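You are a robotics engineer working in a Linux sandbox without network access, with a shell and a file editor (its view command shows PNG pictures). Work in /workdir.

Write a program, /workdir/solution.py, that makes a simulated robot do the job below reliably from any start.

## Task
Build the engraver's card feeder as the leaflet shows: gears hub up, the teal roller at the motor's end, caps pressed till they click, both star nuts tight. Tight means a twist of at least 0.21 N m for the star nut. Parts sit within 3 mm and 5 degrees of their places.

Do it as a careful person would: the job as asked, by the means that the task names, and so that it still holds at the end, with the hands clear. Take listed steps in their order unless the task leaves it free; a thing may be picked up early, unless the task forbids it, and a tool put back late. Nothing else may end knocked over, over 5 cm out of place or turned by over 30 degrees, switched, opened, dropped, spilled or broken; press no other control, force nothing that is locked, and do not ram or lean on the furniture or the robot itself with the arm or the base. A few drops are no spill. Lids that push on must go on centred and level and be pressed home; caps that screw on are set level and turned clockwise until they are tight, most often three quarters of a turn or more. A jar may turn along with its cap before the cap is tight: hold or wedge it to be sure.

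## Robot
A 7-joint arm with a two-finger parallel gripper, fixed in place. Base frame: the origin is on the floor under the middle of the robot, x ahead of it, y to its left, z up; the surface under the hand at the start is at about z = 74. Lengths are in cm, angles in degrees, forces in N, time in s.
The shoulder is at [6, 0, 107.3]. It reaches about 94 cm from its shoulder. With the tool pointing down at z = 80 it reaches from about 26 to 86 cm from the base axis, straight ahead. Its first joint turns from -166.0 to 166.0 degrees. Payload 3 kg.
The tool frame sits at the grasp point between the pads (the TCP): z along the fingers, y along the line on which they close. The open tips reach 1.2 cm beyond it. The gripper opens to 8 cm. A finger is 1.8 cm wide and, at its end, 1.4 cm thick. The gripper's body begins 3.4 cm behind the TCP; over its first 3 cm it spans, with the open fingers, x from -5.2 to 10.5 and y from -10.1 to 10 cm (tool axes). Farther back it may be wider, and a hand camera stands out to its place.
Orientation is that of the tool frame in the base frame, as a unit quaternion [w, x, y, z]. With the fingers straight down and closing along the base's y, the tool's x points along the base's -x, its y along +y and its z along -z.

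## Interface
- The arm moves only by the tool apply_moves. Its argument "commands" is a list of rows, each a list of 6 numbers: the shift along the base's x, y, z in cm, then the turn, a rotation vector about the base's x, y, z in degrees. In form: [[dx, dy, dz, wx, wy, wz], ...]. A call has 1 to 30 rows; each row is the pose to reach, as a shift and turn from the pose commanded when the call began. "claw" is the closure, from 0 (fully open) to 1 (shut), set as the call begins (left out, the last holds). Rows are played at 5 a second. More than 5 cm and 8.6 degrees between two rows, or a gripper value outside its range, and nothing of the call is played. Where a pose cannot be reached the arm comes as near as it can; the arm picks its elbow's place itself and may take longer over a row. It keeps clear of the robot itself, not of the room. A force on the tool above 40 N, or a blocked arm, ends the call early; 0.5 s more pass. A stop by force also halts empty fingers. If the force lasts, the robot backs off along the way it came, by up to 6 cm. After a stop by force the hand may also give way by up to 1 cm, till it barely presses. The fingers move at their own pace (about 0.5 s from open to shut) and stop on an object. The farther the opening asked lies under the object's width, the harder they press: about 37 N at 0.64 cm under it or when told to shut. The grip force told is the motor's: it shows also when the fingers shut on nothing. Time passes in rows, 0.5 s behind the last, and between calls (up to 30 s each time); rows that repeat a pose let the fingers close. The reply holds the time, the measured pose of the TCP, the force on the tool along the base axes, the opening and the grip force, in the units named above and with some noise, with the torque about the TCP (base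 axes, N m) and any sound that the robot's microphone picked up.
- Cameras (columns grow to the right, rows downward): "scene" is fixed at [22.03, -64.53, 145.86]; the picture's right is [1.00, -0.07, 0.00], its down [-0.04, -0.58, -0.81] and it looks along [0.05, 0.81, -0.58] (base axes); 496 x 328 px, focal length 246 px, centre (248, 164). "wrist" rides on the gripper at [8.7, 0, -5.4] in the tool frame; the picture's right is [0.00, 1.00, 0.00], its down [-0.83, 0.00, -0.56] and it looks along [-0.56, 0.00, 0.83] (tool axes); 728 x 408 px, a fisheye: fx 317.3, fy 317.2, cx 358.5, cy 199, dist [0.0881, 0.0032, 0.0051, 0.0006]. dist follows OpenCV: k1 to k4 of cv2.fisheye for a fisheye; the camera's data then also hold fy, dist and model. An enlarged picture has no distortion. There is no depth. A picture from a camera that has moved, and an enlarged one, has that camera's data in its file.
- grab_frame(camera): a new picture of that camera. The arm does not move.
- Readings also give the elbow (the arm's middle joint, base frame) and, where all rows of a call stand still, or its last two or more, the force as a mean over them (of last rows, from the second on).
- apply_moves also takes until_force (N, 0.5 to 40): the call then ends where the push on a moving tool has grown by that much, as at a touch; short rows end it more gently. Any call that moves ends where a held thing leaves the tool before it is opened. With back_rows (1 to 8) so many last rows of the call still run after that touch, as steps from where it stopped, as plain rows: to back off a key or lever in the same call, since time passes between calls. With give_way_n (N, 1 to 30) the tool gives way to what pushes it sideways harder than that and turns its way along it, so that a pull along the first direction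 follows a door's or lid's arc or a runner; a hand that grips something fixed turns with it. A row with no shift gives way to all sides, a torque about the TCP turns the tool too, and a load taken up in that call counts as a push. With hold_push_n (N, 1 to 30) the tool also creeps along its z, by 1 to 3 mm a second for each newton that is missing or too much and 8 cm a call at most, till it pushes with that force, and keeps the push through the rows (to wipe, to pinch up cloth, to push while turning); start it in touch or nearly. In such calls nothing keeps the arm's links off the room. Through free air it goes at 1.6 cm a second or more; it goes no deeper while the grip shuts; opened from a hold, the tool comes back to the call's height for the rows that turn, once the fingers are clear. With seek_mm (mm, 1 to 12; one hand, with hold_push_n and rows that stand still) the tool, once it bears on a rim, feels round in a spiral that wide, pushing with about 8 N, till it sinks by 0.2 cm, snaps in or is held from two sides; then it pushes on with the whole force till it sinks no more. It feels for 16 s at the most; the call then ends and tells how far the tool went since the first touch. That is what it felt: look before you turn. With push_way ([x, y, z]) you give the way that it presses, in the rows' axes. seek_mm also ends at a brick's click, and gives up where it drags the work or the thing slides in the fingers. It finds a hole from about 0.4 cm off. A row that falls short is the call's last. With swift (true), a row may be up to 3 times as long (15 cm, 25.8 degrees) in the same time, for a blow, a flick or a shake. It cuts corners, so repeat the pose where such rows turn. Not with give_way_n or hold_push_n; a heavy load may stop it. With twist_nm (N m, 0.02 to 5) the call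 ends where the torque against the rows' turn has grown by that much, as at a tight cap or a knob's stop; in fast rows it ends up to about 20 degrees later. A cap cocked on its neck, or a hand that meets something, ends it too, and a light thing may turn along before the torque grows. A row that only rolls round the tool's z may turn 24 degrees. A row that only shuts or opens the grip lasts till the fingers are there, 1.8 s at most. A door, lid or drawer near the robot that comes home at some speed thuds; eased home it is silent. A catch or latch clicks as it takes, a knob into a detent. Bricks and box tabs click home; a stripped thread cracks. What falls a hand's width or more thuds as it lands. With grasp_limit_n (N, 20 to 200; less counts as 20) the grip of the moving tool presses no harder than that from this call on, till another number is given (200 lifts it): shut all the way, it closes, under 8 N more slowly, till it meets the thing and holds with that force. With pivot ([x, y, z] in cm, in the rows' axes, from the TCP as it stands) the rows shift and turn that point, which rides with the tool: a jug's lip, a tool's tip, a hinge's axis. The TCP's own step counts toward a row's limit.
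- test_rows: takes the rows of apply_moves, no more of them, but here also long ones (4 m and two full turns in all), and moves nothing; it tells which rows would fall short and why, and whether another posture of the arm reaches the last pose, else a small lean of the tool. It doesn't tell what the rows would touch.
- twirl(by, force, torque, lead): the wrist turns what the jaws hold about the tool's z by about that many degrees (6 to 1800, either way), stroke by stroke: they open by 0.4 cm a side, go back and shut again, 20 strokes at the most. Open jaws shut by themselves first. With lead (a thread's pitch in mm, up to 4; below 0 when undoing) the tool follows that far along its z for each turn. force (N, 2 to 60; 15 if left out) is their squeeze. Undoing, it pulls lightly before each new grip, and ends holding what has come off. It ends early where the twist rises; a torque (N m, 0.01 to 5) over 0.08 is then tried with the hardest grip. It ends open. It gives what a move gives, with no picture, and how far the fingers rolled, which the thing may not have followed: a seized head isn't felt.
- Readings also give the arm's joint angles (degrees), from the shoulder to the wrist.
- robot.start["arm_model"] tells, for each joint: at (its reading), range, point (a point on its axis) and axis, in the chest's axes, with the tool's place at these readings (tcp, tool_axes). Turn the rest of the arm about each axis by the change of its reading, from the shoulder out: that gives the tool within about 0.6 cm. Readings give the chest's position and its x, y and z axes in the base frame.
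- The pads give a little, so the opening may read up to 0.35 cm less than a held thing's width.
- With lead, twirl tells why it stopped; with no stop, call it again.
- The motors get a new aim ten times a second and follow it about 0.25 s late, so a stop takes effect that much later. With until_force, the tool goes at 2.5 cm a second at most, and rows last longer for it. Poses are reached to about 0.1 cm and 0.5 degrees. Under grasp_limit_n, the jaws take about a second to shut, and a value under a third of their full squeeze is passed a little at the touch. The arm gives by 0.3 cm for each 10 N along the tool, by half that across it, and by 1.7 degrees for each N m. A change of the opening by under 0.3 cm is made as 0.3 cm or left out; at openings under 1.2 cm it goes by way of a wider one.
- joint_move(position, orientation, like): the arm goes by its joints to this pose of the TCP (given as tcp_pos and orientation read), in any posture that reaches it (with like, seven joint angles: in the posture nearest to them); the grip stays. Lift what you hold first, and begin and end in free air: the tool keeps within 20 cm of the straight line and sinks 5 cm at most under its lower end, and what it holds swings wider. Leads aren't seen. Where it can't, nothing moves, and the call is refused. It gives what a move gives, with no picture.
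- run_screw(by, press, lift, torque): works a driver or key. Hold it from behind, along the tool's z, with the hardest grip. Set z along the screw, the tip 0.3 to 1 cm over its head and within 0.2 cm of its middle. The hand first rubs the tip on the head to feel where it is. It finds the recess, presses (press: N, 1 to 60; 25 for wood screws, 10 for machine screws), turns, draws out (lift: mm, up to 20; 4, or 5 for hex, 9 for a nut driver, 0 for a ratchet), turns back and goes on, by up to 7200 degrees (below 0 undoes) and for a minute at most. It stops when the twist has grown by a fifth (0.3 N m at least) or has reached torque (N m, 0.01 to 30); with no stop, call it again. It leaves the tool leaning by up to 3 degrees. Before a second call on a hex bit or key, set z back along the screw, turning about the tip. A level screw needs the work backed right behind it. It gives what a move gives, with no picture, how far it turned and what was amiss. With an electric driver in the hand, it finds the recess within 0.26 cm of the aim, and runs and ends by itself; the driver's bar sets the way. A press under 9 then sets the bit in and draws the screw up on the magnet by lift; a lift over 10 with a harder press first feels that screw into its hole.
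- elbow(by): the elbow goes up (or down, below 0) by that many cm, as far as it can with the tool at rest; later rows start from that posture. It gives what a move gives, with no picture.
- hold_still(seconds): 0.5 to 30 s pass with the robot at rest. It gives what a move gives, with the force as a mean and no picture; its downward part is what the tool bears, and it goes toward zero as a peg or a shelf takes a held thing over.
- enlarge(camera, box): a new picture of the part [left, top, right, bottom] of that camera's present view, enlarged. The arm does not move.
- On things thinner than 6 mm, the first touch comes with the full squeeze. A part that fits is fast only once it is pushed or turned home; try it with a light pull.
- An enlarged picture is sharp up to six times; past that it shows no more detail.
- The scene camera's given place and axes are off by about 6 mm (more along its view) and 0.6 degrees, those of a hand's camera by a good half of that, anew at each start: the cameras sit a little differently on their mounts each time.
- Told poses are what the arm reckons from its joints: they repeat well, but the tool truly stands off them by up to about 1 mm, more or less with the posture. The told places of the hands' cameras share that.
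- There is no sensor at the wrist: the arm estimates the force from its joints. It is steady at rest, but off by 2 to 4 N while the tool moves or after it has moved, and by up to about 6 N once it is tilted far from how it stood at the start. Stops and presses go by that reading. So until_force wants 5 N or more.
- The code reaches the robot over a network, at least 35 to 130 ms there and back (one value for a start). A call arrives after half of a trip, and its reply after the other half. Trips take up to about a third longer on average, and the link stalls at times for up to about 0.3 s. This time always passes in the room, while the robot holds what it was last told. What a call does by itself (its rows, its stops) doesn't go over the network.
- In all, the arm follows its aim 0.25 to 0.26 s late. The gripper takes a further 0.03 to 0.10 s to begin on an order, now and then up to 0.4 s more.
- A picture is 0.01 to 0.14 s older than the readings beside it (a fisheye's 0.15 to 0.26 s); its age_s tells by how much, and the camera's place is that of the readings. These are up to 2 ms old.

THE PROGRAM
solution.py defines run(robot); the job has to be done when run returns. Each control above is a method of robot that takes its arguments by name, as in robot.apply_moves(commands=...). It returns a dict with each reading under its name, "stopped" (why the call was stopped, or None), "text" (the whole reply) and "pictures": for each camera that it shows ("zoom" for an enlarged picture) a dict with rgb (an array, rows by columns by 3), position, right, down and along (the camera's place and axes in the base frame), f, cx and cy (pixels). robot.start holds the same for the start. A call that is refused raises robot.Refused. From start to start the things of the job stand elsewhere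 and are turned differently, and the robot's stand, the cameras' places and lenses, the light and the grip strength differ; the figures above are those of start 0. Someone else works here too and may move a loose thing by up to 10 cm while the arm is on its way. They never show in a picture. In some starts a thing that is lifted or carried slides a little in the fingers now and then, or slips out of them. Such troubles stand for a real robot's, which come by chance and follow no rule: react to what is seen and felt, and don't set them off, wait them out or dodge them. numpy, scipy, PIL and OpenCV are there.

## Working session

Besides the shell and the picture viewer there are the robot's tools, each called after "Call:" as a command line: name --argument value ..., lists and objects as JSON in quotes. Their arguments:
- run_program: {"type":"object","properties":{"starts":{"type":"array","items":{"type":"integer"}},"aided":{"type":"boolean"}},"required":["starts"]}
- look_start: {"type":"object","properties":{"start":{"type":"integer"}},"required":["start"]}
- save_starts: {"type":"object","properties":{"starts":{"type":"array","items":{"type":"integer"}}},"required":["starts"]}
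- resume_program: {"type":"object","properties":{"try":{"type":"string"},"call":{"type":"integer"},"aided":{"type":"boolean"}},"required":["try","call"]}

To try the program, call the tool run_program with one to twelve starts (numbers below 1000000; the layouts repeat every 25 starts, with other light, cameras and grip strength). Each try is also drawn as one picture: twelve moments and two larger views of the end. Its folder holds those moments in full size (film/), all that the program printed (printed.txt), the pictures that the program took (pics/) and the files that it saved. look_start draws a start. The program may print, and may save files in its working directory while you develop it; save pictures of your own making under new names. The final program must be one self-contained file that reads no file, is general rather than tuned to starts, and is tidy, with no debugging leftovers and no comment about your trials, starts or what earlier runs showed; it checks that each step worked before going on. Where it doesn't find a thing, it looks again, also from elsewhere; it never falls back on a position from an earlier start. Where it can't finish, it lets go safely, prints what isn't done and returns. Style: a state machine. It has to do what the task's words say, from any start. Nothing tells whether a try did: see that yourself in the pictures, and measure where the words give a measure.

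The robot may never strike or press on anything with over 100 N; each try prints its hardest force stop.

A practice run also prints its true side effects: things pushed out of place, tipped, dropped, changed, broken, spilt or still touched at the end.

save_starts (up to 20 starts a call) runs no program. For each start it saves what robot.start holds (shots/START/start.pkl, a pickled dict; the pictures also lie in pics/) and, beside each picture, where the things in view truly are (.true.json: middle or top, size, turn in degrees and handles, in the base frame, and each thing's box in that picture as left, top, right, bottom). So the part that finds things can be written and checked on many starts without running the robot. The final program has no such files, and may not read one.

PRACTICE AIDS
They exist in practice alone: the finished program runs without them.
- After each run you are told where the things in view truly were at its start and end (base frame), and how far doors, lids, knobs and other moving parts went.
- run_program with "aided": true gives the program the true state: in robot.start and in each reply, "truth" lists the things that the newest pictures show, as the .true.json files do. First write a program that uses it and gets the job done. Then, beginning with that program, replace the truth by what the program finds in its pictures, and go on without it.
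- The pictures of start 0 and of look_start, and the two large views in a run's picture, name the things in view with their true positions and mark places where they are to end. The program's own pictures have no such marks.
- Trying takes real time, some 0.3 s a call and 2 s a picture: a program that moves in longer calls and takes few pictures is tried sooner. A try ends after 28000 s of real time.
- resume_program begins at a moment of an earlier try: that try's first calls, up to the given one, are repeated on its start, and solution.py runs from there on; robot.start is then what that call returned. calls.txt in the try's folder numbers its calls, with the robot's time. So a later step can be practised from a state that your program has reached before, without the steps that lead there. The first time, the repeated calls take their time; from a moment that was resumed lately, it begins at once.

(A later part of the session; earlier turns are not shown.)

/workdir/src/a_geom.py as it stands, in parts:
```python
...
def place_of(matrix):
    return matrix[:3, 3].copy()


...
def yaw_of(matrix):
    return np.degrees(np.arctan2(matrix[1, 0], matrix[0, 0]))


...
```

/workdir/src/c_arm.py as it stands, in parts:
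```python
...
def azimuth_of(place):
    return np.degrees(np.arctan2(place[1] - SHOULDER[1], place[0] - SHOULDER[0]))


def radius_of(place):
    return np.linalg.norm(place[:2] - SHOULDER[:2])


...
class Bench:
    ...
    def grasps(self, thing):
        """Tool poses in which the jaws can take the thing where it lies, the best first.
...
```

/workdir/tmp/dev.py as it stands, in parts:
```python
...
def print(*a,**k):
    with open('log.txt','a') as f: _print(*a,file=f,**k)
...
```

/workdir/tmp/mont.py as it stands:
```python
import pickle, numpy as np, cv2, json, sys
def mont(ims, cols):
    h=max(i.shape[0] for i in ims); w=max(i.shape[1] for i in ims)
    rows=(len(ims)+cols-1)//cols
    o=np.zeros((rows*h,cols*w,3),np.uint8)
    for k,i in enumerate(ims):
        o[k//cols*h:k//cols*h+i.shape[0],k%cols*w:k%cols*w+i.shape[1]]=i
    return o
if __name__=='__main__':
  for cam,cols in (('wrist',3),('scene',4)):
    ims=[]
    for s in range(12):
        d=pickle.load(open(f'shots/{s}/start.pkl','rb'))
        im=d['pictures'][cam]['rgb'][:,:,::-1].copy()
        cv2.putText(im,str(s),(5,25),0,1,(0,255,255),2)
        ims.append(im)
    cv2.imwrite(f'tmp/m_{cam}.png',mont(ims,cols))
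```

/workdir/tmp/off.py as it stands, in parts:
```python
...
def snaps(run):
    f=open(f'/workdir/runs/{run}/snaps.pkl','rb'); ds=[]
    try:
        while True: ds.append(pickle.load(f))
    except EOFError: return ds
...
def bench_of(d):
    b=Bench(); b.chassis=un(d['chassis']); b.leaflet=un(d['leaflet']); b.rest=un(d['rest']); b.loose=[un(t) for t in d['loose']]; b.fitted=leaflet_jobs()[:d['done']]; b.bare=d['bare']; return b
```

```bash
cd /workdir && cat src/d_main.py
```

```text
# ---------------------------------------------------------------- the job

CARRY_HEIGHT = 3.0       # of a carried part over the table
SURVEY_Z = 113.0
WORK_AREA = np.array([35.0, 15.0]), 72.0     # middle and half width
NUT_LEAD = 1.25          # mm
PATIENCE = 12            # visits to one state for one part


class State(Enum):
    SURVEY = auto()      # find the chassis and the leaflet
    CALIBRATE = auto()   # find the camera's error on its mount, then the loose parts
    CHOOSE = auto()      # pick the part for the next step of the leaflet
    SEARCH = auto()      # look for a part that is not where it was
    LOCATE = auto()      # look at the part from close by
    GRASP = auto()
    CARRY = auto()
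    SET_DOWN = auto()    # put the part back on the table, upright, to take it anew
    ALIGN = auto()       # measure the chassis and the held part from over the pin
    THREAD = auto()      # lower the part onto its pin
    SCREW = auto()       # run a star nut down its thread
    RELEASE = auto()
    CHECK = auto()       # see how the part sits
    PRESS = auto()       # click a cap home, or push down a part that sticks
    TIGHTEN = auto()     # give a star nut its last twist
    FINISH = auto()


class Builder:
    def __init__(self, robot):
        self.arm, self.bench = Arm(robot), Bench()
        self.todo = leaflet_jobs()
        self.views = []                          # of the last sweep over the table
        self.part = None                         # the part in work, as it was last seen
        self.hold = self.target = None           # its pose in the hand, and where that is to take it
        self.last_place = None                   # where a missing part was last known to be
        self.yaw_before_twist = None
        self.visits = Counter()                  # to each state, since the last part was fitted

    @property
    def job(self):
        return self.todo[0]

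    def run(self):
        state = State.SURVEY
        while state is not State.FINISH:
            state = self.step(state)
        self.finish()

    def step(self, state):
        self.visits[state] += 1
        if self.visits[state] > PATIENCE:
            print(f"Giving up: the step '{state.name.lower()}' keeps failing.")
            return State.FINISH
        try:
            return getattr(self, state.name.lower())()
        except self.arm.robot.Refused:
            return state

    # ---- moving and looking

    def travel(self, target, opening=None):
        """Takes the tool to the target, over whatever is in the way. Tells whether it got there."""
        arm = self.arm
        solids = fingers(round(max(opening or 0, arm.opening), 1)).solids + HAND_BODY + (self.hold.solids() if self.hold else [])
        options = {} if opening is None else {"claw": 1 - opening / FULL_OPENING}
        for _ in range(2):
            corners = self.bench.route(arm.aim, target, solids, low=self.hold is not None)
            if arm.follow(in_steps(corners, 2.2 if self.hold else 4.5), **options):
                return True
            if self.hold and arm.opening < self.hold.shape.width - 0.6:
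                break
            self.rise_to(arm.tool[2, 3] + 2)
        return False

    def rise_to(self, z):
        if z > self.arm.aim[2, 3]:
            self.arm.move(raised(self.arm.aim, z - self.arm.aim[2, 3]), 1.5 if self.hold else 3.0)

    def rise_over_chassis(self):
        self.rise_to(TABLE_Z + POST_TOP + 1.7 + TIP)

    def sweep(self, offset):
        azimuths = np.arange(-45, 106, 30) + offset
        if azimuth_of(place_of(self.arm.tool)) > azimuths.mean():
            azimuths = azimuths[::-1]
        self.rise_to(SURVEY_Z - 10)
        self.views = []
        for azimuth in azimuths:
            self.travel(hand(polar(48, azimuth, SURVEY_Z), azimuth), FULL_OPENING)
            self.views.append(self.arm.look([polar(35, azimuth, TABLE_Z), polar(93, azimuth, TABLE_Z)]))

    def take_stock(self, views, middle, half, maybe_tipped=None):
        """Puts what these views show in place of what was thought to lie there, and gives what they show."""
        bench, table = self.bench, table_colour(views)
        found = []
        for view in views:
            view.screens += bench.fixtures() + bench.on_chassis()
            area = (middle, half) if len(views) == 1 else (mapped(view.pose, (0, 0, 52)), 38)
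            found += find_small_parts(view, table, *area, maybe_tipped)
        wanted = [job.shape for job in self.todo]
        plates = [find_plate(views, table, shape, middle, half + 10) for shape in PLATES if shape in wanted]
        found = distinct(found) + [thing for thing in plates if thing]

        def outdated(thing):
            if thing.shape in PLATES:
                return any(other.shape is thing.shape for other in found)
            in_area = np.abs(thing.pose[:2, 3] - middle[:2]).max() < half - 3
            in_view = in_area and any(view.sees(thing.skin()).mean() > 0.9 for view in views)
            return in_view or any(apart(thing.pose, other.pose) < 1.5 for other in found)

        bench.loose = [thing for thing in bench.loose if not outdated(thing)] + found
        return found

    def still_holding(self):
        if self.arm.opening > self.job.shape.width - 0.6:
            return True
        self.hold, self.last_place = None, place_of(self.arm.tool)
        return False

    def measure_chassis(self, screens=()):
        """Updates the chassis' pose from where the hand is. Tells whether it was seen well."""
        bench = self.bench
        view = self.arm.look(bench.chassis.skin(), bench.on_chassis() + list(screens))
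        level = upright((*bench.chassis.pose[:2, 3], TABLE_Z), yaw_of(bench.chassis.pose))
        spread = (1, 1, 0.05, 0.1, 0.1, 3)
        fit = view.fit(CHASSIS, level, spread, 0.15)
        if fit.score < 0.6:
            fit = fit_flat(view, CHASSIS, level, spread)
        if fit.score >= 0.6:
            bench.chassis.pose = fit.pose
        return fit.score >= 0.6

    def find_chassis_again(self):
        bench, arm = self.bench, self.arm
        middle = place_of(bench.chassis.pose)
        self.travel(arm.aimed(middle, 36, azimuth_of(middle), 15))
        view = arm.look(middle + ring(24, 0)[0], [bench.leaflet] if bench.leaflet else [])
        spot = spot_chassis([view], table_colour([view]), middle, 26)
        if spot:
            bench.chassis.pose = spot.pose
            self.measure_chassis()

    # ---- finding the way about

    def survey(self):
        self.sweep((0, -12, 12)[(self.visits[State.SURVEY] - 1) % 3])
        bench, table = self.bench, table_colour(self.views)
        bench.chassis = spot_chassis(self.views, table, *WORK_AREA)
        if bench.chassis is None:
            return State.SURVEY
        middle = place_of(bench.chassis.pose)
        bench.leaflet = spot_leaflet(self.views, table, middle, azimuth_of(middle))
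        return State.CALIBRATE if bench.leaflet or self.visits[State.SURVEY] > 2 else State.SURVEY

    def calibrate(self):
        bench, arm = self.bench, self.arm
        views, fits = [], []
        for twist, pitch in ((-60, 10), (0, 28), (70, 10), (150, 20)):
            middle = mapped(bench.chassis.pose, (0, 0, 2.5))
            self.travel(arm.aimed(middle, 30, azimuth_of(middle) + twist, pitch))
            view = arm.look(bench.chassis.skin())
            fit = fit_flat(view, CHASSIS, bench.chassis.pose, (1, 1, 0.5, 0.5, 0.5, 5))
            if fit.score > 0.7:
                views.append(view)
                fits.append(fit)
        if len(fits) < 3:
            return State.SURVEY
        arm.mount_error, bench.chassis.pose = solve_mount_error(views, fits)
        for view in self.views:
            view.pose = view.told @ arm.mount_error
        self.take_stock(self.views, *WORK_AREA)
        bench.bare = bare_spots(self.views, table_colour(self.views))
        plates = [thing for shape in PLATES for thing in bench.loose if thing.shape is shape]
        if len(plates) == 2:
            side = np.sign(mapped(inverse(plates[0].pose), place_of(plates[1].pose))[1])
            bench.rest = Thing(REST, upright((*plates[0].pose[:2, 3], TABLE_Z), yaw_of(plates[0].pose) + 90 - 90 * side))
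        return State.CHOOSE

    # ---- fetching a part

    def choose(self):
        if not self.todo:
            return State.FINISH
        parts = [thing for thing in self.bench.loose if thing.shape is self.job.shape]
        parts.sort(key=lambda thing: (thing.tipped(), apart(thing.pose, self.bench.chassis.pose)))
        self.part = next((thing for thing in parts if self.bench.grasps(thing)), None)
        return State.LOCATE if self.part else State.SEARCH

    def search(self):
        arm, shape = self.arm, self.job.shape
        if self.last_place is None:
            self.sweep((12, -12, 0)[self.visits[State.SEARCH] % 3])
            self.take_stock(self.views, *WORK_AREA, shape)
        else:
            middle, self.last_place = np.r_[self.last_place[:2], TABLE_Z], None
            self.rise_over_chassis()
            self.travel(arm.aimed(middle, 34, azimuth_of(middle), 10), FULL_OPENING)
            self.take_stock([arm.look(middle + ring(22, 0)[0])], middle, 22, shape)
        return State.CHOOSE

    def locate(self):
        bench, shape, middle = self.bench, self.job.shape, self.part.middle()
        grasps = bench.grasps(self.part)
        if not grasps:
            return State.CHOOSE
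        height, half = (17, 13) if shape in PLATES else (8, 6)
        self.travel(raised(grasps[0], height), FULL_OPENING)
        found = self.take_stock([self.arm.look(middle + ring(half, 0)[0])], middle, half + 3, shape)
        bench.loose = [thing for thing in bench.loose if thing is not self.part]
        found = [thing for thing in found if thing.shape is shape]
        if not found:
            self.last_place = middle
            return State.SEARCH
        self.part = min(found, key=lambda thing: apart(thing.pose, self.part.pose))
        return State.GRASP if np.linalg.norm(self.part.middle() - middle) < 3 else State.LOCATE

    def grasp(self):
        bench, arm, shape = self.bench, self.arm, self.job.shape
        grasps = bench.grasps(self.part)
        if not grasps:
            return State.CHOOSE
        grasp = next((g for g in grasps[:8] if bench.placing(self.job, hold_in(g, self.part)) is not None), grasps[0])
        if self.travel(raised(grasp, CARRY_HEIGHT), gap_for(shape)) and arm.move(grasp, 0.8, until_force=12):
            arm.jaws(0)
            if -0.4 < arm.opening - shape.width < 0.25:
                self.hold = hold_in(arm.tool, self.part)
                bench.loose.remove(self.part)
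                self.rise_to(arm.aim[2, 3] + CARRY_HEIGHT)
                return State.CARRY
            arm.jaws(gap_for(shape))
        self.rise_to(grasp[2, 3] + CARRY_HEIGHT)
        return State.LOCATE

    def hover(self):
        """The tool pose that holds the part over its pin and over all the others."""
        z = self.bench.chassis.pose[2, 3] + max(self.job.pin_top + 1.8, POST_TOP + 0.8)
        return self.hold.tool_for(raised(self.target, z - self.target[2, 3]))

    def carry(self):
        if not self.still_holding():
            return State.SEARCH
        self.target = self.bench.placing(self.job, self.hold)
        if self.target is None:
            return State.SET_DOWN
        tool = self.hover()
        if self.job.shape in PLATES:
            tool = raised(tool @ pose((0, 7, 0)), 3)
        self.travel(tool)
        return State.ALIGN if self.still_holding() else State.SEARCH

    def set_down(self):
        bench, arm, hold = self.bench, self.arm, self.hold
        tool = bench.parking(hold, place_of(arm.tool))
        if tool is None:
            return State.FINISH
        arrived = self.travel(raised(tool, CARRY_HEIGHT))
        if not self.still_holding():
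            return State.SEARCH
        if not arrived:
            return State.SET_DOWN
        arm.move(tool, 0.4, until_force=6)
        arm.jaws(gap_for(hold.shape))
        middle = Thing(hold.shape, arm.tool @ hold.local).middle()
        self.hold, self.last_place = None, middle
        self.rise_to(arm.aim[2, 3] + CARRY_HEIGHT + 1)
        return State.SEARCH

    # ---- fitting it

    def align(self):
        bench, arm, job = self.bench, self.arm, self.job
        held = Thing(job.shape, arm.tool @ self.hold.local)
        chassis_seen = self.measure_chassis([held])
        held = fit_held(arm.look(held.skin()), job.shape, arm.tool @ self.hold.local)
        if not self.still_holding():
            return State.SEARCH
        if held.score < 0.55:
            return State.CARRY if self.visits[State.ALIGN] % 2 else State.SET_DOWN
        self.hold.local = inverse(arm.tool) @ held.pose
        if not chassis_seen:
            self.find_chassis_again()
            return State.CARRY
        self.target = bench.placing(job, self.hold)
        if self.target is None:
            return State.SET_DOWN
        turned = np.linalg.norm(step_to(arm.tool, self.hover())[3:]) > 20
        return State.CARRY if turned and self.visits[State.ALIGN] < 4 else State.THREAD

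    def thread(self):
        arm, job = self.arm, self.job
        end = self.hold.tool_for(self.target)
        at_tip = raised(end, self.bench.chassis.pose[2, 3] + job.pin_top - self.target[2, 3])
        entered = False
        if self.travel(self.hover()) and arm.move(raised(at_tip, 0.4), 1.5, until_force=12):
            entered = any(arm.move(raised(at_tip, -0.45), 0.15, until_force=8) for _ in range(2))
        if not self.still_holding():
            return State.SEARCH
        if not entered:
            self.rise_to(self.hover()[2, 3])
            return State.CARRY
        arm.sounds.clear()
        arm.move(raised(end, 0.1), 0.15 if job.shape in (CAP, STAR_NUT) else 0.4, until_force=8)
        self.part = Thing(job.shape, arm.tool @ self.hold.local)
        self.yaw_before_twist = None
        return State.SCREW if job.shape is STAR_NUT else State.RELEASE

    def screw(self):
        bench, arm = self.bench, self.arm
        if self.hold is None:
            grasp = bench.over(mapped(self.part.pose, (0, 0, STAR_NUT.grip_z)), gap_for(STAR_NUT), heading_of(arm.tool))
            self.travel(raised(grasp, 2), gap_for(STAR_NUT))
            arm.move(grasp, 0.4, until_force=10)
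        self.hold = self.yaw_before_twist = None
        turns = max(0.0, self.part.pose[2, 3] - bench.seat(self.job)[2, 3]) * 10 / NUT_LEAD + 1
        while turns > 0.02 and not arm.twirl(min(turns, 3), NUT_LEAD):
            turns -= 3
        self.rise_over_chassis()
        arm.unwind()
        return State.CHECK

    def release(self):
        self.arm.jaws(self.job.shape.width + RELEASE_GAP)
        self.hold = None
        self.rise_over_chassis()
        return State.CHECK

    def look_at_seat(self):
        """The part as it sits on its pin, or None if it is not seen there from any of three sides."""
        bench, arm, job = self.bench, self.arm, self.job
        for attempt in range(3):
            if attempt:
                point = np.r_[bench.seat(job)[:2, 3], TABLE_Z + POST_TOP + 4]
                self.travel(bench.over(point, FULL_OPENING, heading_of(arm.tool) + 100), FULL_OPENING)
                self.measure_chassis()
            seat = bench.seat(job)
            view = arm.look(np.r_[Thing(job.shape, seat).skin(), mapped(seat, ring(3, 1)[0])], bench.on_chassis() + [bench.chassis])
            fit = fit_on_pin(view, job.shape, seat, job.pin_top - job.z)
            if fit.score > 0.55:
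                return fit
        return None

    def check(self):
        bench, arm, job = self.bench, self.arm, self.job
        arm.jaws(FULL_OPENING)
        self.part = self.look_at_seat()
        if self.part is None:
            self.last_place = place_of(bench.seat(job))
            return State.SEARCH
        proud = self.part.pose[2, 3] - bench.seat(job)[2, 3] > 0.22
        if job.shape is STAR_NUT:
            if self.yaw_before_twist is None:
                return State.SCREW if proud else State.TIGHTEN
            followed = wrapped(self.yaw_before_twist - yaw_of(self.part.pose) - 20, 60) + 20
            if followed > 3:
                return State.SCREW if followed > 32 else State.TIGHTEN
        elif proud or job.shape is CAP and "snap" not in arm.sounds and self.visits[State.PRESS] < 3:
            return State.PRESS
        bench.fitted.append(self.todo.pop(0))
        self.visits.clear()
        return State.CHOOSE

    def touch_top(self, opening, offset=0.0):
        """Brings the finger tips down on the part in work."""
        arm = self.arm
        tool = self.bench.over(mapped(self.part.pose, (offset, 0, self.part.shape.height)), opening, heading_of(arm.tool))
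        arm.jaws(opening)
        self.travel(raised(tool, 1.5))
        arm.move(raised(tool, 0.3), 0.6, until_force=8)
        return tool

    def press(self):
        shape = self.job.shape
        if shape is CAP:
            tool = self.touch_top(0.0)
            self.arm.move(raised(tool, -1.8), 0.1, until_force=28 if self.visits[State.PRESS] == 1 else 33)
        else:
            tool = self.touch_top(0.0, 2.8 * (-1) ** self.visits[State.PRESS]) if shape in PLATES else self.touch_top(1.1)
            self.arm.move(raised(tool, self.bench.seat(self.job)[2, 3] - self.part.pose[2, 3] - 0.2), 0.2, until_force=10)
        self.rise_over_chassis()
        return State.CHECK

    def tighten(self):
        """Turns the tips on the nut's top under 30 N. They slide at about 0.3 N m, more than a weak grip holds."""
        arm = self.arm
        tool = self.touch_top(1.6)
        arm.move(raised(tool, -0.8), 0.15, until_force=8)
        arm.follow([arm.aim] * 8, hold_push_n=30)
        arm.follow(in_steps([arm.aim, arm.aim @ pose(turn=(0, 0, 40))], 1, 2.0), hold_push_n=30)
        if arm.reply["contact_force"][2] > 22:
            self.yaw_before_twist = yaw_of(self.part.pose)
        arm.aim = arm.tool
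        self.rise_over_chassis()
        return State.CHECK

    def finish(self):
        if self.hold and self.still_holding():
            self.set_down()
        if self.hold:
            self.arm.jaws(FULL_OPENING)
        self.rise_to(TABLE_Z + 20)
        print("Not done: " + ", ".join(map(str, self.todo)) + "." if self.todo else "The card feeder is built.")


def run(robot):
    Builder(robot).run()
```

```bash
cd /workdir && cat src/b_vision.py
```

```text
# ---------------------------------------------------------------- pictures and model fitting

def camera_pose(picture):
    axes = np.array([picture["right"], picture["down"], picture["along"]], float).T
    return pose(picture["position"], Rotation.from_matrix(axes).as_rotvec(degrees=True))


class View:
    """An enlarged wrist picture, where it was taken from, and the things known to stand in the way."""

    def __init__(self, picture, mount_error=np.eye(4), screens=()):
        self.picture, self.rgb = picture, np.ascontiguousarray(picture["rgb"])
        self.smooth = cv2.GaussianBlur(self.rgb.astype(np.float32), (0, 0), 0.9)
        self.focal, self.centre = picture["f"], np.array([picture["cx"], picture["cy"]])
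        self.told = camera_pose(picture)
        self.pose = self.told @ mount_error
        self.screens = list(screens)
        self.slope_maps = {}

    def coarse(self, point, scale):
        """The same view with at most so many pixels per cm at the point."""
        shrink = min(1.0, scale / self.scale(point))
        cx, cy = (self.centre + 0.5) * shrink - 0.5
        picture = dict(self.picture, f=self.focal * shrink, cx=cx, cy=cy,
                       rgb=cv2.resize(self.rgb, None, fx=shrink, fy=shrink, interpolation=cv2.INTER_AREA))
        return View(picture, inverse(self.told) @ self.pose, self.screens)

    def pixels(self, points):
        local = mapped(inverse(self.pose), points)
        return self.centre + self.focal * local[..., :2] / np.maximum(local[..., 2:], 0.1)

    def inside(self, pixels, margin=4):
        return ((pixels > margin) & (pixels < np.array(self.rgb.shape[1::-1]) - 1 - margin)).all(-1)

    def sees(self, points):
        seen = self.inside(self.pixels(points))
        for thing in self.screens:
            back = inverse(thing.pose)
            seen &= ~hidden(mapped(back, place_of(self.pose)), mapped(back, points), thing.shape.solids)
        return seen

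    def scale(self, point):
        """Pixels per cm at this point."""
        return self.focal / max(1.0, mapped(inverse(self.pose), point)[2])

    def edges(self, shape, at):
        """The edge points that would show if the shape stood there, with tangents, in its own frame."""
        eye = mapped(inverse(at), place_of(self.pose))
        points, tangents = shape.edges(eye)
        seen = ~hidden(eye, points, shape.solids) & self.sees(mapped(at, points))
        return points[seen], tangents[seen]

    def normals(self, at, points, tangents):
        pixels = self.pixels(mapped(at, points))
        along = unit(self.pixels(mapped(at, points + 0.01 * tangents)) - pixels)
        return pixels, np.stack([-along[..., 1], along[..., 0]], -1)

    def find_edges(self, pixels, normals, reach):
        """How far along each normal the most likely edge lies, and how distinct it is (0 to 1)."""
        steps = np.arange(-reach - 1, reach + 1.01, 0.5)
        along = np.c_[normals[:, 1], -normals[:, 0]]
        profile = 0
        for aside in (-1.5, 0, 1.5):
            spots = ((pixels + aside * along)[:, None] + steps[:, None] * normals[:, None]).astype(np.float32)
            profile = profile + cv2.remap(self.smooth, spots, None, cv2.INTER_CUBIC, borderMode=cv2.BORDER_REPLICATE) / 3
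        slope = np.linalg.norm(profile[:, 2:] - profile[:, :-2], axis=2)
        before, here, after, steps = slope[:, :-2], slope[:, 1:-1], slope[:, 2:], steps[2:-2]
        merit = np.sqrt(here) * (here > before) * (here >= after) * np.exp(-(steps / reach) ** 2)
        best = np.arange(len(pixels)), merit.argmax(1)
        bend = np.minimum(before[best] - 2 * here[best] + after[best], -1e-6)
        offset = steps[best[1]] + np.clip(0.25 * (before[best] - after[best]) / bend, -0.5, 0.5)
        return offset, np.clip((here[best] - 1.5) / 4, 0, 1) * (merit[best] > 0)

    def slopes(self, sigma):
        sigma = round(max(0.8, sigma) * 2) / 2
        if sigma not in self.slope_maps:
            image = cv2.GaussianBlur(self.smooth, (0, 0), sigma)
            self.slope_maps[sigma] = [cv2.Sobel(image, -1, *order) * (sigma / 8) for order in ((1, 0), (0, 1))]
        return self.slope_maps[sigma]

    def best_shift(self, shape, at, shifts, blur):
        """Which of the shifts (base axes) lays the shape's edges best on those of the picture blurred by so many cm.

        Gives the merit and the shifted pose.
        """
        points, tangents = self.edges(shape, at)
        normals = self.normals(at, points, tangents)[1]
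        right, down = self.slopes(blur * self.scale(place_of(at)))
        pixels = self.pixels(mapped(at, points) + shifts[:, None])
        column, row = np.moveaxis(np.clip(np.round(pixels), 0, np.array(self.rgb.shape[1::-1]) - 1).astype(int), -1, 0)
        across = np.linalg.norm(right[row, column] * normals[:, :1] + down[row, column] * normals[:, 1:], axis=-1)
        merits = (np.sqrt(across) * self.inside(pixels)).sum(1) / max(len(points), 30)
        return merits.max(), shifted(at, shifts[merits.argmax()])

    def search(self, shape, starts, plane, span, step, spread, tries=3):
        """The best fit from any of the starts, each shifted by up to span within the plane of two axes."""
        ranked = [self.best_shift(shape, at, grid(span, step) @ plane, 0.6 * step) for at in starts]
        best = Thing(shape, starts[0], 0.0)
        for _, at in sorted(ranked, key=lambda pair: -pair[0])[:tries]:
            at = self.best_shift(shape, at, grid(step, step / 3) @ plane, 0.2 * step)[1]
            best = max(best, self.fit(shape, at, spread, 0.6 * step), key=lambda thing: thing.score)
            if best.score > 0.85:
                break
        return best

    def fit(self, shape, start, spread, reach=0.2):
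        """Moves the shape from start onto the picture's edges, which are sought within reach (cm).

        spread tells how far it may shift along and turn about its own axes. The score of the
        result is the share of its edges that were found in their places.
        """
        at, score = start, 0.0
        stiffness = np.diag(1 / np.array(spread, float) ** 2)
        widest = max(3.0, reach * self.scale(place_of(start)))
        for window in list(np.geomspace(widest, 3, 5)) + [3, 3]:
            points, tangents = self.edges(shape, at)
            if len(points) < 20:
                return Thing(shape, start, 0.0)
            pixels, normals = self.normals(at, points, tangents)
            offset, weight = self.find_edges(pixels, normals, window)
            score = float(np.mean(weight * (np.abs(offset) < 1.2)))
            nudges = [at @ pose(step[:3], step[3:]) for step in 0.01 * np.eye(6)]
            effect = np.array([((self.pixels(mapped(n, points)) - pixels) * normals).sum(1) / 0.01 for n in nudges])
            so_far = inverse(start) @ at
            pull = stiffness @ np.r_[place_of(so_far), turn_of(so_far)]
            step = np.zeros(6)
            for _ in range(8):
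                trust = weight / (1 + ((offset - step @ effect) / max(0.4, window / 4)) ** 2)
                step = np.linalg.solve((effect * trust) @ effect.T + stiffness, (effect * trust) @ offset - pull)
            at = at @ pose(step[:3], step[3:])
        return Thing(shape, at, score)


LEVEL = np.eye(3)[:2]


def grid(span, step):
    ticks = np.arange(-round(span / step), round(span / step) + 1) * step
    return np.stack(np.meshgrid(ticks, ticks), -1).reshape(-1, 2)


def solve_mount_error(views, fits):
    """The camera's error on its mount that makes the chassis stand still and level in all the views."""
    seen = [inverse(view.pose) @ thing.pose for view, thing in zip(views, fits)]

    def misfit(values):
        mount, chassis = pose(values[:3], values[3:6]), fits[0].pose @ pose(values[6:9], values[9:])
        errors = [inverse(chassis) @ view.told @ mount @ local for view, local in zip(views, seen)]
        return np.concatenate([np.r_[place_of(e) / 0.03, turn_of(e) / 0.07] for e in errors]
                              + [values[:6] / 0.35, np.degrees(chassis[:2, 2]) / 0.1, [(chassis[2, 3] - TABLE_Z) / 0.1]])

    values = least_squares(misfit, np.zeros(12), loss="soft_l1", f_scale=2.0).x
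    return pose(values[:3], values[3:6]), fits[0].pose @ pose(values[6:9], values[9:])


# ---------------------------------------------------------------- finding things by their colours

HUES = {"red": (345, 369), "orange": (9, 27), "yellow": (33, 60), "green": (85, 152), "teal": (152, 195), "navy": (205, 250)}
TABLE_RGB = np.array([118.0, 134.0, 158.0])


def table_colour(views):
    """The table's colour in this light: it is the bluest of the large plain surfaces."""
    pixels = np.concatenate([view.smooth[::6, ::6].reshape(-1, 3) for view in views]) + 2
    blueness = np.log(pixels[:, 2] / pixels[:, 0])
    plain = (blueness < 0.65) & (pixels[:, 1] > 40)
    low, high = np.percentile(blueness[plain], (78, 92))
    return np.median(pixels[plain & (blueness >= low) & (blueness <= high)], 0)


def colour_masks(rgb, table):
    """Which pixels have each of the kit's colours, once the light is evened out by the table's colour."""
    rgb = (cv2.GaussianBlur(rgb.astype(np.float32), (0, 0), 0.7) + 2) * (TABLE_RGB / table).astype(np.float32)
    hue, saturation, value = cv2.split(cv2.cvtColor(rgb / 255, cv2.COLOR_RGB2HSV))
    masks = {name: ((hue - low) % 360 < high - low) & (saturation > (0.3 if name == "green" else 0.47)) & (value > 0.12)
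             for name, (low, high) in HUES.items()}
    plain = ~np.any(list(masks.values()), 0)
    brightness = rgb[..., 1] / TABLE_RGB[1]
    blueness = np.log(rgb[..., 2] / rgb[..., 0]) - np.log(TABLE_RGB[2] / TABLE_RGB[0])
    masks["dark"] = plain & (brightness < 0.62) & ((blueness < -0.15) | (brightness < 0.3))
    masks["table"] = plain & ~masks["dark"] & (blueness > -0.19) & (brightness < 1.55)
    masks["pale"] = plain & ~masks["dark"] & ~masks["table"]
    return masks


class TopView:
    """Pictures redrawn as a plan of the level plane at height z, with a mask for each colour."""

    def __init__(self, views, table, middle, half, cell, z):
        self.cell, self.z = cell, z
        self.origin = np.array(middle[:2], float) - half
        ticks = np.arange(0, 2 * half, cell)
        points = np.stack(np.broadcast_arrays(self.origin[0] + ticks, self.origin[1] + ticks[:, None], z), -1)
        self.rgb = np.zeros(points.shape, np.uint8)
        nearest = np.full(points.shape[:2], np.inf)
        for view in views:
            coarse = points[::4, ::4]
            seen = view.sees(coarse.reshape(-1, 3)).reshape(coarse.shape[:2]).astype(np.uint8)
            seen = cv2.resize(cv2.erode(seen, np.ones((3, 3))), None, fx=4, fy=4, interpolation=cv2.INTER_NEAREST)
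            pixels = view.pixels(points).astype(np.float32)
            off_centre = np.abs(pixels[..., 0] - view.centre[0])
            better = (seen[:len(ticks), :len(ticks)] > 0) & (off_centre < nearest)
            image = cv2.GaussianBlur(view.rgb, (0, 0), max(0.3, 0.4 * cell * view.scale((*middle[:2], z))))
            self.rgb[better] = cv2.remap(image, pixels, None, cv2.INTER_LINEAR)[better]
            nearest[better] = off_centre[better]
        self.seen = np.isfinite(nearest)
        self.rgb[~self.seen] = table
        self.masks = {name: mask & self.seen for name, mask in colour_masks(self.rgb, table).items()}
        small = cv2.resize(self.rgb, None, fx=cell / 0.6, fy=cell / 0.6, interpolation=cv2.INTER_AREA)
        ground = cv2.resize(cv2.medianBlur(small, 9), self.rgb.shape[1::-1]).astype(np.float32)
        self.masks["metal"] = np.abs(np.log((self.rgb + 2.0) / (ground + 2))).max(-1) > 0.2

    def place(self, row, column):
        return np.r_[self.origin + self.cell * np.array([column, row]), self.z]

    def spots(self, colour, radius):
        """Places where a patch of this colour and about this radius stands on the table."""
        def share(mask, inner, outer):
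            ticks = np.arange(-int(outer / self.cell), int(outer / self.cell) + 1) * self.cell
            distance = np.hypot(ticks, ticks[:, None])
            kernel = ((distance >= inner) & (distance <= outer)).astype(np.float32)
            return cv2.filter2D(mask.astype(np.float32), -1, kernel / kernel.sum())

        mask = self.masks[colour]
        merit = share(mask, 0, radius + 0.2) - share(mask, radius + 0.8, radius + 1.6)
        merit = cv2.GaussianBlur(merit, (0, 0), 0.3 / self.cell)
        on_table = share(self.masks["table"], radius + 0.8, radius + 2.5) > 0.4
        peaks = (merit == cv2.dilate(merit, np.ones((int(2 / self.cell) | 1,) * 2))) & (merit > 0.17) & on_table
        return [self.place(*peak) for peak in np.argwhere(peaks)]

    def match(self, patches, yaws):
        """Where a pattern of weighted patches (mask, rectangles, weight) fits best, and how well (up to 1)."""
        reach = max(np.hypot(max(abs(r[0]), abs(r[1])), max(abs(r[2]), abs(r[3]))) for _, rs, _ in patches for r in rs)
        ticks = np.arange(-int(reach / self.cell), int(reach / self.cell) + 1) * self.cell
        offsets = np.stack(np.broadcast_arrays(ticks, ticks[:, None], 0.0), -1)
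        best = -np.inf, None
        for yaw in yaws:
            x, y, _ = np.moveaxis(mapped(upright((0, 0, 0), -yaw), offsets), -1, 0)
            merit = 0
            for mask, rectangles, weight in patches:
                kernel = np.any([(x >= x0) & (x <= x1) & (y >= y0) & (y <= y1) for x0, x1, y0, y1 in rectangles], 0)
                merit = merit + cv2.filter2D(mask.astype(np.float32), -1, (weight * kernel / kernel.sum()).astype(np.float32),
                                             borderType=cv2.BORDER_CONSTANT)
            peak = np.unravel_index(merit.argmax(), merit.shape)
            if merit[peak] > best[0]:
                best = merit[peak], upright(self.place(*peak), yaw)
        return best[1], best[0] / sum(max(weight, 0) for _, _, weight in patches)


def border(half_x, half_y, gap, width):
    x0, y0, x1, y1 = half_x + gap, half_y + gap, half_x + gap + width, half_y + gap + width
    return [(-x1, -x0, -y1, y1), (x0, x1, -y1, y1), (-x1, x1, -y1, -y0), (-x1, x1, y0, y1)]


def match_finely(plan, patches, first_yaw, last_yaw):
    rough, _ = plan.match(patches, np.arange(first_yaw, last_yaw, 8))
    return plan.match(patches, yaw_of(rough) + np.arange(-5, 6, 1))


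def spot_chassis(views, table, middle, half):
    plan = TopView(views, table, middle, half, 0.5, TABLE_Z + 1.2)
    solid = plan.seen & ~plan.masks["table"]
    motor = (MOTOR.low[0], MOTOR.high[0], MOTOR.low[1], MOTOR.high[1])
    patches = [(solid, [(-11, 11, -6.2, 6.2)], 1.0), (plan.masks["table"], border(11, 6.2, 0.2, 1.5), 1.0),
               (plan.masks["dark"], [motor], 0.3), (plan.masks["pale"], [(-2, 11, 2.5, 6.2)], 0.3)]
    at, merit = match_finely(plan, patches, 0, 360)
    return Thing(CHASSIS, raised(at, TABLE_Z - plan.z), merit) if merit > 0.65 else None


def spot_leaflet(views, table, middle, outward):
    """The leaflet near this place, facing about against the outward direction."""
    plan = TopView(views, table, middle, 45, 0.5, TABLE_Z + 0.7)
    bare = plan.masks["table"]
    patches = [(plan.masks["pale"], [(0, 2.5, -21, 21)], 1.0), (bare, [(-2.5, -0.2, -21, 21)], 1.0),
               (bare, [(-1, 1.5, -25, -22)], 0.4), (bare, [(-1, 1.5, 22, 25)], 0.4)]
    at, merit = match_finely(plan, patches, outward - 40, outward + 41)
    if merit < 0.7:
        return None
    starts = [raised(at, TABLE_Z - plan.z) @ upright((0, aside, 0), turn) @ LEAFLET_STANCE
              for aside in (0, -6, 6) for turn in (0, -1, 1, -2, 2)]
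    view = max(views, key=lambda v: len(v.edges(LEAFLET, starts[0])[0]))
    fit = view.search(LEAFLET, starts, LEVEL, 3.3, 0.3, (0.3, 1, 0.3, 1, 1, 1), tries=6)
    return fit if fit.score > 0.6 else None


def spot_plate(plan, shape):
    mask, half = plan.masks[shape.colour], shape.width / 2
    if mask.sum() * plan.cell ** 2 < 8 * shape.width:
        return None
    patches = [(mask, [(-10.2, 10.2, -half, half)], 1.0), (mask, border(10.2, half, 0.2, 1.2), -1.0)]
    at, merit = match_finely(plan, patches, 0, 180)
    return Thing(shape, raised(at, -shape.height), merit) if merit > 0.6 else None


def fit_flat(view, shape, near, spread):
    """Fits a large thing that lies level within about 1.5 cm and 4 degrees of a pose."""
    starts = [near @ upright((0, 0, 0), turn) for turn in np.arange(-4, 4.1, 0.8)]
    return view.search(shape, starts, LEVEL, 1.6, 0.16, spread, tries=6)


def find_plate(views, table, shape, middle, half):
    """The deck or the bar, on its rest or on the table, whichever way round it lies."""
    found = []
    for height in (REST.height, 0.0):
        spot = spot_plate(TopView(views, table, middle, half, 0.4, TABLE_Z + height + shape.height), shape)
        if spot:
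            view = max(views, key=lambda v: v.sees(spot.skin()).mean() * v.scale(spot.middle()) ** 0.1)
            found += [fit_flat(view, shape, spot.pose @ upright((0, 0, 0), turn), (1, 1, 0.1, 0.3, 0.3, 5))
                      for turn in range(0, 360, 540 - shape.period)]
    return max((thing for thing in found if thing.score > 0.5), key=lambda thing: thing.score, default=None)


def colour_share(view, masks, thing):
    """How much of the side of the thing that faces the camera has the colour it should have."""
    if thing.shape.colour == "metal":
        return 1.0
    body = thing.shape.solids[0]
    points = np.concatenate([ring(0.85 * body.radius, z)[0] for z in (body.bottom, body.top)])
    pixels = view.pixels(mapped(thing.pose, points))
    column, row = pixels[view.inside(pixels)].astype(int).T
    return float(np.mean(masks[thing.shape.colour][row, column])) if len(row) else 0.0


def fit_standing(view, shape, place):
    """Fits a small part that stands upright on the table near this place."""
    starts = [upright((*place[:2], TABLE_Z), yaw) for yaw in np.arange(0, shape.period or 1, 10)]
    return view.search(shape, starts, LEVEL, 1.0, 0.14, (1, 1, 0.07, 0.1, 0.1, 10 if shape.period else 0.01), tries=1)


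def fit_tipped(view, shape, place):
    """Fits a small part that lies on its side or on its head near this place."""
    model = replace(shape, creases=shape.creases + shape.teeth, rounds=shape.rounds or shape.solids[:1])
    view = view.coarse(place, 15 if shape.teeth else 30)
    about_middle = pose((0, 0, -shape.height / 2))
    lying = [upright((*place[:2], TABLE_Z + shape.width / 2), yaw) @ pose(turn=(0, 90, 0)) @ upright((0, 0, 0), spin) @ about_middle
             for yaw in range(0, 360, 10) for spin in np.arange(0, shape.period or 1, 20)]
    fits = [view.search(model, lying, LEVEL, 1.2, 0.15, (0.1, 0.3, 1, 8, 2, 10 if shape.period else 0.01), tries=4)]
    if not shape.reversible:
        inverted = pose((*place[:2], TABLE_Z + shape.height), (0, 180, 0))
        fits.append(view.search(model, [inverted], LEVEL, 1.0, 0.14, (1, 1, 0.1, 0.5, 0.5, 0.01), tries=1))
    return replace(max(fits, key=lambda thing: thing.score), shape=shape)


def find_small_parts(view, table, middle, half, maybe_tipped=None):
    plan = TopView([view], table, middle, half, 0.15, TABLE_Z + 1.2)
    masks = colour_masks(view.rgb, table)
    found = []
    for shape in sorted(SMALL_PARTS, key=lambda shape: shape.colour == "metal"):
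        for spot in plan.spots(shape.colour, shape.width / 2):
            if any(apart(pose(spot), thing.pose) < 1.5 and thing.score > 0.9 for thing in found):
                continue
            fits = [fit_standing(view, shape, spot)]
            if shape is maybe_tipped and (fits[0].score < 0.85 or shape is CAP):
                fits.append(fit_tipped(view, shape, spot))
            for thing in fits:
                thing.score *= min(1.0, colour_share(view, masks, thing) / 0.6)
                if thing.score > 0.72 and view.sees(thing.skin()).mean() > 0.5:
                    found.append(thing)
    return distinct(found)


def bare_spots(views, table):
    """Places within easy reach where the table is bare."""
    plan = TopView(views, table, SHOULDER, 66, 1.0, TABLE_Z)
    bare = cv2.erode(plan.masks["table"].astype(np.uint8), cv2.getStructuringElement(cv2.MORPH_ELLIPSE, (11, 11)))
    spots = [plan.place(*(3 * cell)) for cell in np.argwhere(bare[::3, ::3])]
    return [spot for spot in spots if 44 < radius_of(spot) < 64]


def distinct(things):
    """The best seen of the things that share a place."""
    kept = []
    for thing in sorted(things, key=lambda thing: -thing.score):
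        if all(np.linalg.norm((thing.middle() - other.middle())[:2]) > 1.4 for other in kept):
            kept.append(thing)
    return kept


def fit_on_pin(view, shape, seat, highest):
    """Fits a part that may sit anywhere on its pin, from its seat up to so far above it."""
    spread = (0.05, 0.05, 0.3, 8 if shape is DECK else 2, 2, 1 if shape in PLATES else 10 if shape.period else 0.01)
    turns = ([(droop, 0, 0) for droop in (0, 4, 8, 12)] if shape is DECK else
             [(0, 0, yaw) for yaw in range(0, 60, 10)] if shape is STAR_NUT else [(0, 0, 0)])
    pivot = pose((0, 1.3 if shape is DECK else 0, 0))
    best = Thing(shape, seat, 0.0)
    for lift in np.arange(0, highest, 0.25):
        fits = [view.fit(shape, raised(seat, lift) @ pivot @ pose(turn=turn) @ inverse(pivot), spread, 0.15) for turn in turns]
        fits = [fit for fit in fits if apart(fit.pose, seat) < 0.3]
        best = max([best] + fits, key=lambda thing: thing.score)
        if best.score > 0.75:
            break
    return best


def fit_held(view, shape, expected):
    """Fits the part between the jaws, where it may have slid or swung. Its y axis is the one they close along."""
    spread = (0.5, 0.04, 0.5, 0.3, 5, 0.5 if shape in PLATES else 8 if shape.period else 0.01)
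    best = view.fit(shape, expected, spread, 0.12)
    if best.score < 0.8:
        middle = pose((0, 0, shape.height / 2))
        starts = [expected @ middle @ pose(turn=(0, swing, 0)) @ inverse(middle) for swing in range(-30, 31, 5)]
        slid = view.search(shape, starts, expected[:3, [0, 2]].T, 1.0, 0.08, spread, tries=5)
        best = max(best, slid, key=lambda thing: thing.score)
    return best
```

```bash
cd /workdir && cat tmp/dev.py && cat tmp/off.py && cat tmp/ov.py && ls runs | tail -20 && ls runs/022_start8 | head -20; nproc; free -g
```

```text
# ================= dev
import pickle as _pk, time as _time
_print=print
def print(*a,**k):
    with open('log.txt','a') as f: _print(*a,file=f,**k)
_N=[0]; _G=[0]; _LAST=[None]; _B=[None]; _VERB=True
def _f(p): return f"[{p[0,3]:.2f} {p[1,3]:.2f} {p[2,3]:.2f}] yaw {yaw_of(p):.1f} lean {lean_of(p):.1f}"
_look=Arm.look
def look(self,points,screens=()):
    v=_look(self,points,screens); _N[0]+=1; v.n=_N[0]; return v
Arm.look=look
def _overlay(view,things,name):
    im=view.rgb[:,:,::-1].copy()
    for t in things:
        pts,tan=view.edges(t.shape,t.pose)
        if len(pts)==0: continue
        px,nm=view.normals(t.pose,pts,tan); off,w=view.find_edges(px,nm,3)
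        for p,o,ww in zip(px,off,w): cv2.circle(im,(int(p[0]*16),int(p[1]*16)),20,(0,255,0) if ww>.5 and abs(o)<1.2 else (255,0,255),-1,cv2.LINE_AA,4)
    cv2.putText(im,f"{view.n} {name} "+" ".join(f"{t.score:.2f}" for t in things),(5,22),0,.7,(0,255,255),2)
    cv2.imwrite(f"ov_{view.n:03d}_{name}.jpg",im,[1,85])
_depth=[0]
def _wrap(fn,name):
    def w(*a,**k):
        _depth[0]+=1
        try: r=fn(*a,**k)
        finally: _depth[0]-=1
        if _depth[0]==0:
            view=a[0][0] if isinstance(a[0],list) else a[0]
            ts=r if isinstance(r,list) else [r] if r else []
            if (not isinstance(a[0],list) or len(a[0])==1) and (ts or name!='plate'): _overlay(view,ts,name)
            if name=='small' and len(ts)>4 and not any(t.tipped() for t in ts): pass
            elif name=='small': print(f"   v{view.n} small",", ".join(f"{t.shape.name[:7]} {t.score:.2f}"+(f" TIPPED {lean_of(t.pose):.0f}" if t.tipped() else "") for t in ts))
            else:
                for t in ts:
                    b=_B[0]; rel=''
                    if name=='held': rel=' local '+str(np.round(place_of(inverse(b.arm.tool)@t.pose),3))+' exp '+str(np.round(place_of(inverse(b.arm.tool)@a[2]),3))
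                    elif name in('fit','pin'): rel=' moved '+str(np.round(place_of(inverse(a[2])@t.pose),3))+str(np.round(turn_of(inverse(a[2])@t.pose),2))
                    print(f"   v{view.n} {name} {t.shape.name} {t.score:.2f} {_f(t.pose)}{rel}")
        return r
    return w
View.fit=_wrap(View.fit,'fit'); fit_flat=_wrap(fit_flat,'flat'); fit_held=_wrap(fit_held,'held'); find_small_parts=_wrap(find_small_parts,'small'); find_plate=_wrap(find_plate,'plate'); fit_on_pin=_wrap(fit_on_pin,'pin'); spot_leaflet=_wrap(spot_leaflet,'leaflet')
class _Spy:
    def __init__(s,r): s.r=r; s.start=r.start; s.Refused=r.Refused; s.n=0
    def __getattr__(s,name):
        def call(**k):
            r=getattr(s.r,name)(**k); s.n+=1; _G[0]=max(_G[0],r.get('grip_force',0))
            if name not in('enlarge','hold_still','grab_frame','test_rows'):
                known=('t','tcp_pos','orientation','contact_force','wrist_torque','width','grip_force','joint angles','elbow','chest position','chest axes','pictures','text','truth','stopped','arm_model')
                ex={a:b for a,b in r.items() if a not in known and 'joints allow' not in a and not a.startswith('stopped') and a!='mean force'}
                o={a:(round(b,2) if isinstance(b,float) else b) for a,b in k.items() if a!='commands'}
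                if _VERB or ex or r['stopped']:
                    q=r['joint angles']
                    print(f"  c{s.n} t{r['t']:.0f} {name[:5]} {len(k.get('commands',[]))} {o} -> {r['tcp_pos']} F{r['contact_force']} w{r['width']} g{r['grip_force']} q3 {q[2]:.0f} q7 {q[6]:.0f}",(r['stopped'] or '')[:70],ex or '')
            return r
        return call
def _snap(b,state,n):
    sh=lambda t:None if t is None else (t.shape.name,t.pose,t.score)
    d=dict(state=state.name,call=n,mount=b.arm.mount,err=b.arm.mount_error,lens={k:v for k,v in b.arm.lens.items() if k!='rgb'},chassis=sh(b.bench.chassis),leaflet=sh(b.bench.leaflet),rest=sh(b.bench.rest),loose=[sh(t) for t in b.bench.loose],done=len(b.bench.fitted),n=_N[0],
           bare=b.bench.bare,part=sh(b.part),hold=b.hold and b.hold.local,target=b.target,last=b.last_place,aim=b.arm.aim,sounds=list(b.arm.sounds),ybt=b.yaw_before_twist)
    with open('snaps.pkl','ab') as f: _pk.dump(d,f)
_HOOK=lambda b:None; _EACH=lambda b,state:state; _RESUME=None; _STOP=99
def run(robot):
    spy=_Spy(robot); state=State.SURVEY; t0=_time.time()
    if _RESUME:
        d=_pk.loads(bytes.fromhex(_RESUME)); S={s.name:s for s in (*SMALL_PARTS,*PLATES,CHASSIS,REST,LEAFLET)}
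        un=lambda t:None if t is None else Thing(S[t[0]],t[1],t[2])
        spy.start=dict(robot.start,pictures={'wrist':dict(d['lens'],rgb=np.zeros((408,728,3)))}); spy.n=d['call']; _N[0]=d['n']
    b=Builder(spy); _B[0]=b
    if _RESUME:
        b.arm.mount=d['mount']; b.arm.mount_error=d['err']; b.bench.chassis=un(d['chassis']); b.bench.leaflet=un(d['leaflet']); b.bench.rest=un(d['rest']); b.bench.loose=[un(t) for t in d['loose']]
        b.bench.fitted=b.todo[:d['done']]; b.todo=b.todo[d['done']:]; state=State[d['state']]
        b.bench.bare=d['bare']; b.part=un(d['part']); b.target=d['target']; b.last_place=d['last']; b.arm.aim=d['aim']; b.arm.sounds=d['sounds']; b.yaw_before_twist=d['ybt']
        b.hold=None if d['hold'] is None else Hold(b.job.shape,d['hold'])
        b.part=next((t for t in b.bench.loose if b.part and np.allclose(t.pose,b.part.pose)),b.part)
        state=_HOOK(b) or state
    trail=[]
    while state is not State.FINISH:
        state=_EACH(b,state)
        if state is State.FINISH: break
        _snap(b,state,spy.n)
        if state is State.CHOOSE and len(b.bench.fitted)>=_STOP: break
        print(f"{state.name} {b.job if b.todo and state is State.CHOOSE else ''} c{spy.n}")
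        prev=state; done=len(b.bench.fitted); trail.append(state.name[:3] if state.name not in('SEARCH','SET_DOWN') else f"{state.name}@{spy.n}")
        try: state=b.step(state)
        except Exception:
            import traceback; print(traceback.format_exc()); print('## CRASH',' '.join(trail)); return
        if len(b.bench.fitted)>done:
            t=' '.join(trail); trail=[]
            for nominal in ('SUR CAL ','CHO LOC GRA CAR ALI THR REL CHE PRE CHE','CHO LOC GRA CAR ALI THR REL CHE','CHO LOC GRA CAR ALI THR SCR CHE TIG CHE TIG CHE'):
                if t.startswith(nominal) and (nominal[0]=='S' or t==nominal and ('PRE' not in t or b.bench.fitted[-1].shape is CAP)): t=t[len(nominal):]
            if t: print('##',done+1,b.bench.fitted[-1].shape.name,f'c{spy.n}:',t)
        if prev is State.CALIBRATE and state is State.CHOOSE:
            print('mount',np.round(place_of(b.arm.mount_error),3),np.round(turn_of(b.arm.mount_error),3),'chassis',_f(b.bench.chassis.pose),'leaflet',b.bench.leaflet and (_f(b.bench.leaflet.pose),b.bench.leaflet.score),'bare',len(b.bench.bare))
            print('loose',len(b.bench.loose),[(t.shape.name,np.round(place_of(t.pose),1).tolist()) for t in b.bench.loose])
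            if len(b.bench.loose)!=20 or not b.bench.leaflet: print('## survey',len(b.bench.loose),'leaflet',bool(b.bench.leaflet))
    if _STOP==99: b.finish()
    print('## END done',len(b.bench.fitted),'calls',spy.n,'real',round(_time.time()-t0),'grip',_G[0],' '.join(trail))
import sys,json,glob,pickle,time; sys.path.insert(0,'/workdir'); sys.path.insert(0,'/workdir/tmp')
open('/workdir/tmp/clean.py','w').write('\n\n\n'.join(open(f).read().strip('\n') for f in sorted(glob.glob('/workdir/src/?_*.py')))+'\n')
from clean import *
import clean as S
from mont import mont
def pics(run):
    out=[]
    for f in sorted(glob.glob(f'/workdir/runs/{run}/pics/*zoom*.png')):
        out.append(f)
    return out
def pic(run,n):
    f=pics(run)[n-1]; d=json.load(open(f[:-4]+'.json')); d['rgb']=cv2.imread(f)[:,:,::-1].copy(); return d
def snap(run,i=0):
    return pickle.load(open(sorted(glob.glob(f'/workdir/runs/{run}/snap_*.pkl'))[i],'rb'))
def snaps(run):
    f=open(f'/workdir/runs/{run}/snaps.pkl','rb'); ds=[]
    try:
        while True: ds.append(pickle.load(f))
    except EOFError: return ds
SH={s.name:s for s in (*SMALL_PARTS,*PLATES,CHASSIS,REST,LEAFLET)}
def un(t): return None if t is None else Thing(SH[t[0]],t[1],t[2])
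def bench_of(d):
    b=Bench(); b.chassis=un(d['chassis']); b.leaflet=un(d['leaflet']); b.rest=un(d['rest']); b.loose=[un(t) for t in d['loose']]; b.fitted=leaflet_jobs()[:d['done']]; b.bare=d['bare']; return b
import sys,glob,cv2; sys.path.insert(0,'tmp')
from mont import mont
d=sys.argv[1]; sc=float(sys.argv[2]); ims=[]
for n in sys.argv[3:]:
    for f in sorted(glob.glob(f'runs/{d}/ov_{int(n):03d}_*.jpg'))[:1]: ims.append(cv2.resize(cv2.imread(f),None,fx=sc,fy=sc,interpolation=cv2.INTER_AREA))
cv2.imwrite('tmp/a.png',mont(ims,min(len(ims),int(1800/728/sc))))
010_start12
010_start14
010_start2
010_start22
010_start8
010_start9
011_start0
012_start0
013_start0
014_start3
015_start3
016_start3
017_start3
018_start3
019_start3
020_start3
021_start0
022_start0
022_start22
022_start8
calls.txt
film.png
log.txt
ov_001_small.jpg
ov_002_small.jpg
ov_003_small.jpg
ov_004_small.jpg
ov_005_small.jpg
ov_006_small.jpg
ov_007_flat.jpg
ov_008_flat.jpg
ov_009_flat.jpg
ov_010_flat.jpg
ov_011_small.jpg
ov_012_fit.jpg
ov_013_held.jpg
ov_014_fit.jpg
ov_015_held.jpg
ov_016_fit.jpg
ov_017_held.jpg
2
               total        used        free      shared  buff/cache   available
Mem:               3           0           3           0           0           3
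Swap:              0           0           0
```

```bash
cd /workdir && ls shots/0 shots/0/pics; cat > tmp/far.py <<'E'
from off import *
for s in range(25):
    seen={}
    for f in glob.glob(f'/workdir/shots/{s}/**/*.true.json',recursive=True):
        d=json.load(open(f))
        items=d if isinstance(d,list) else d.get('things',d)
        if s==0 and not seen: print(str(d)[:700])
        break
    break
for r in ('022_start8','022_start22'):
    d=snaps(r)[-1]; b=bench_of(d)
    for t in b.loose:
        print(r,t.shape.name,np.round(place_of(t.pose),1),round(yaw_of(t.pose)),'r',round(radius_of(place_of(t.pose)),1),'az',round(azimuth_of(place_of(t.pose))),len(b.grasps(t)))
    print('rest',np.round(place_of(b.rest.pose),1),yaw_of(b.rest.pose))
E
cd tmp && python3 far.py
```

```text
shots/0:
pics
start.pkl

shots/0/pics:
000_scene.json
000_scene.png
000_scene.true.json
000_wrist.json
000_wrist.png
000_wrist.true.json
{'time_s': 0.0, 'things': [{'name': 'feeder chassis', 'centre': [42.4, 33.8, 78.1], 'size': [22.0, 12.5, 8.1], 'yaw': -138.0, 'tilt': 0, 'foot_top_z': [74.0, 82.1], 'box': [353, -35, 546, 178]}, {'name': 'feeder deck', 'centre': [31.2, 64.5, 75.7], 'size': [20.4, 5.5, 0.6], 'yaw': -65.0, 'tilt': 0, 'foot_top_z': [75.4, 76.0], 'box': [598, -61, 759, 101]}, {'name': 'bearing bar', 'centre': [38.3, 67.7, 75.8], 'size': [20.4, 2.2, 0.8], 'yaw': -65.0, 'tilt': 0, 'foot_top_z': [75.4, 76.2], 'box': [616, 23, 745, 132]}, {'name': 'drive gear', 'centre': [44.6, 52.1, 74.6], 'size': [3.1, 3.1, 1.3], 'yaw': -22.0, 'tilt': 0, 'foot_top_z': [74.0, 75.3], 'box': [570, 96, 597, 125]}, {'name': 'drive roll
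022_start8 star nut [76.4 31.8 74. ] 48 r 77.2 az 24 14
022_start8 star nut [77.8 24.7 74. ] 36 r 76.0 az 19 18
022_start8 bearing bar [33.4 79.5 75.4] 139 r 84.1 az 71 0
rest [28.2 73.6 74. ] -41.442630675341626
022_start22 star nut [78.4 25.7 74. ] 9 r 76.8 az 20 13
022_start22 star nut [74.5 35.5 74. ] -2 r 77.2 az 27 14
022_start22 bearing bar [32.6 83.9 75.4] 125 r 88.0 az 72 0
rest [26.2 79.4 74. ] -55.32923181122187
```

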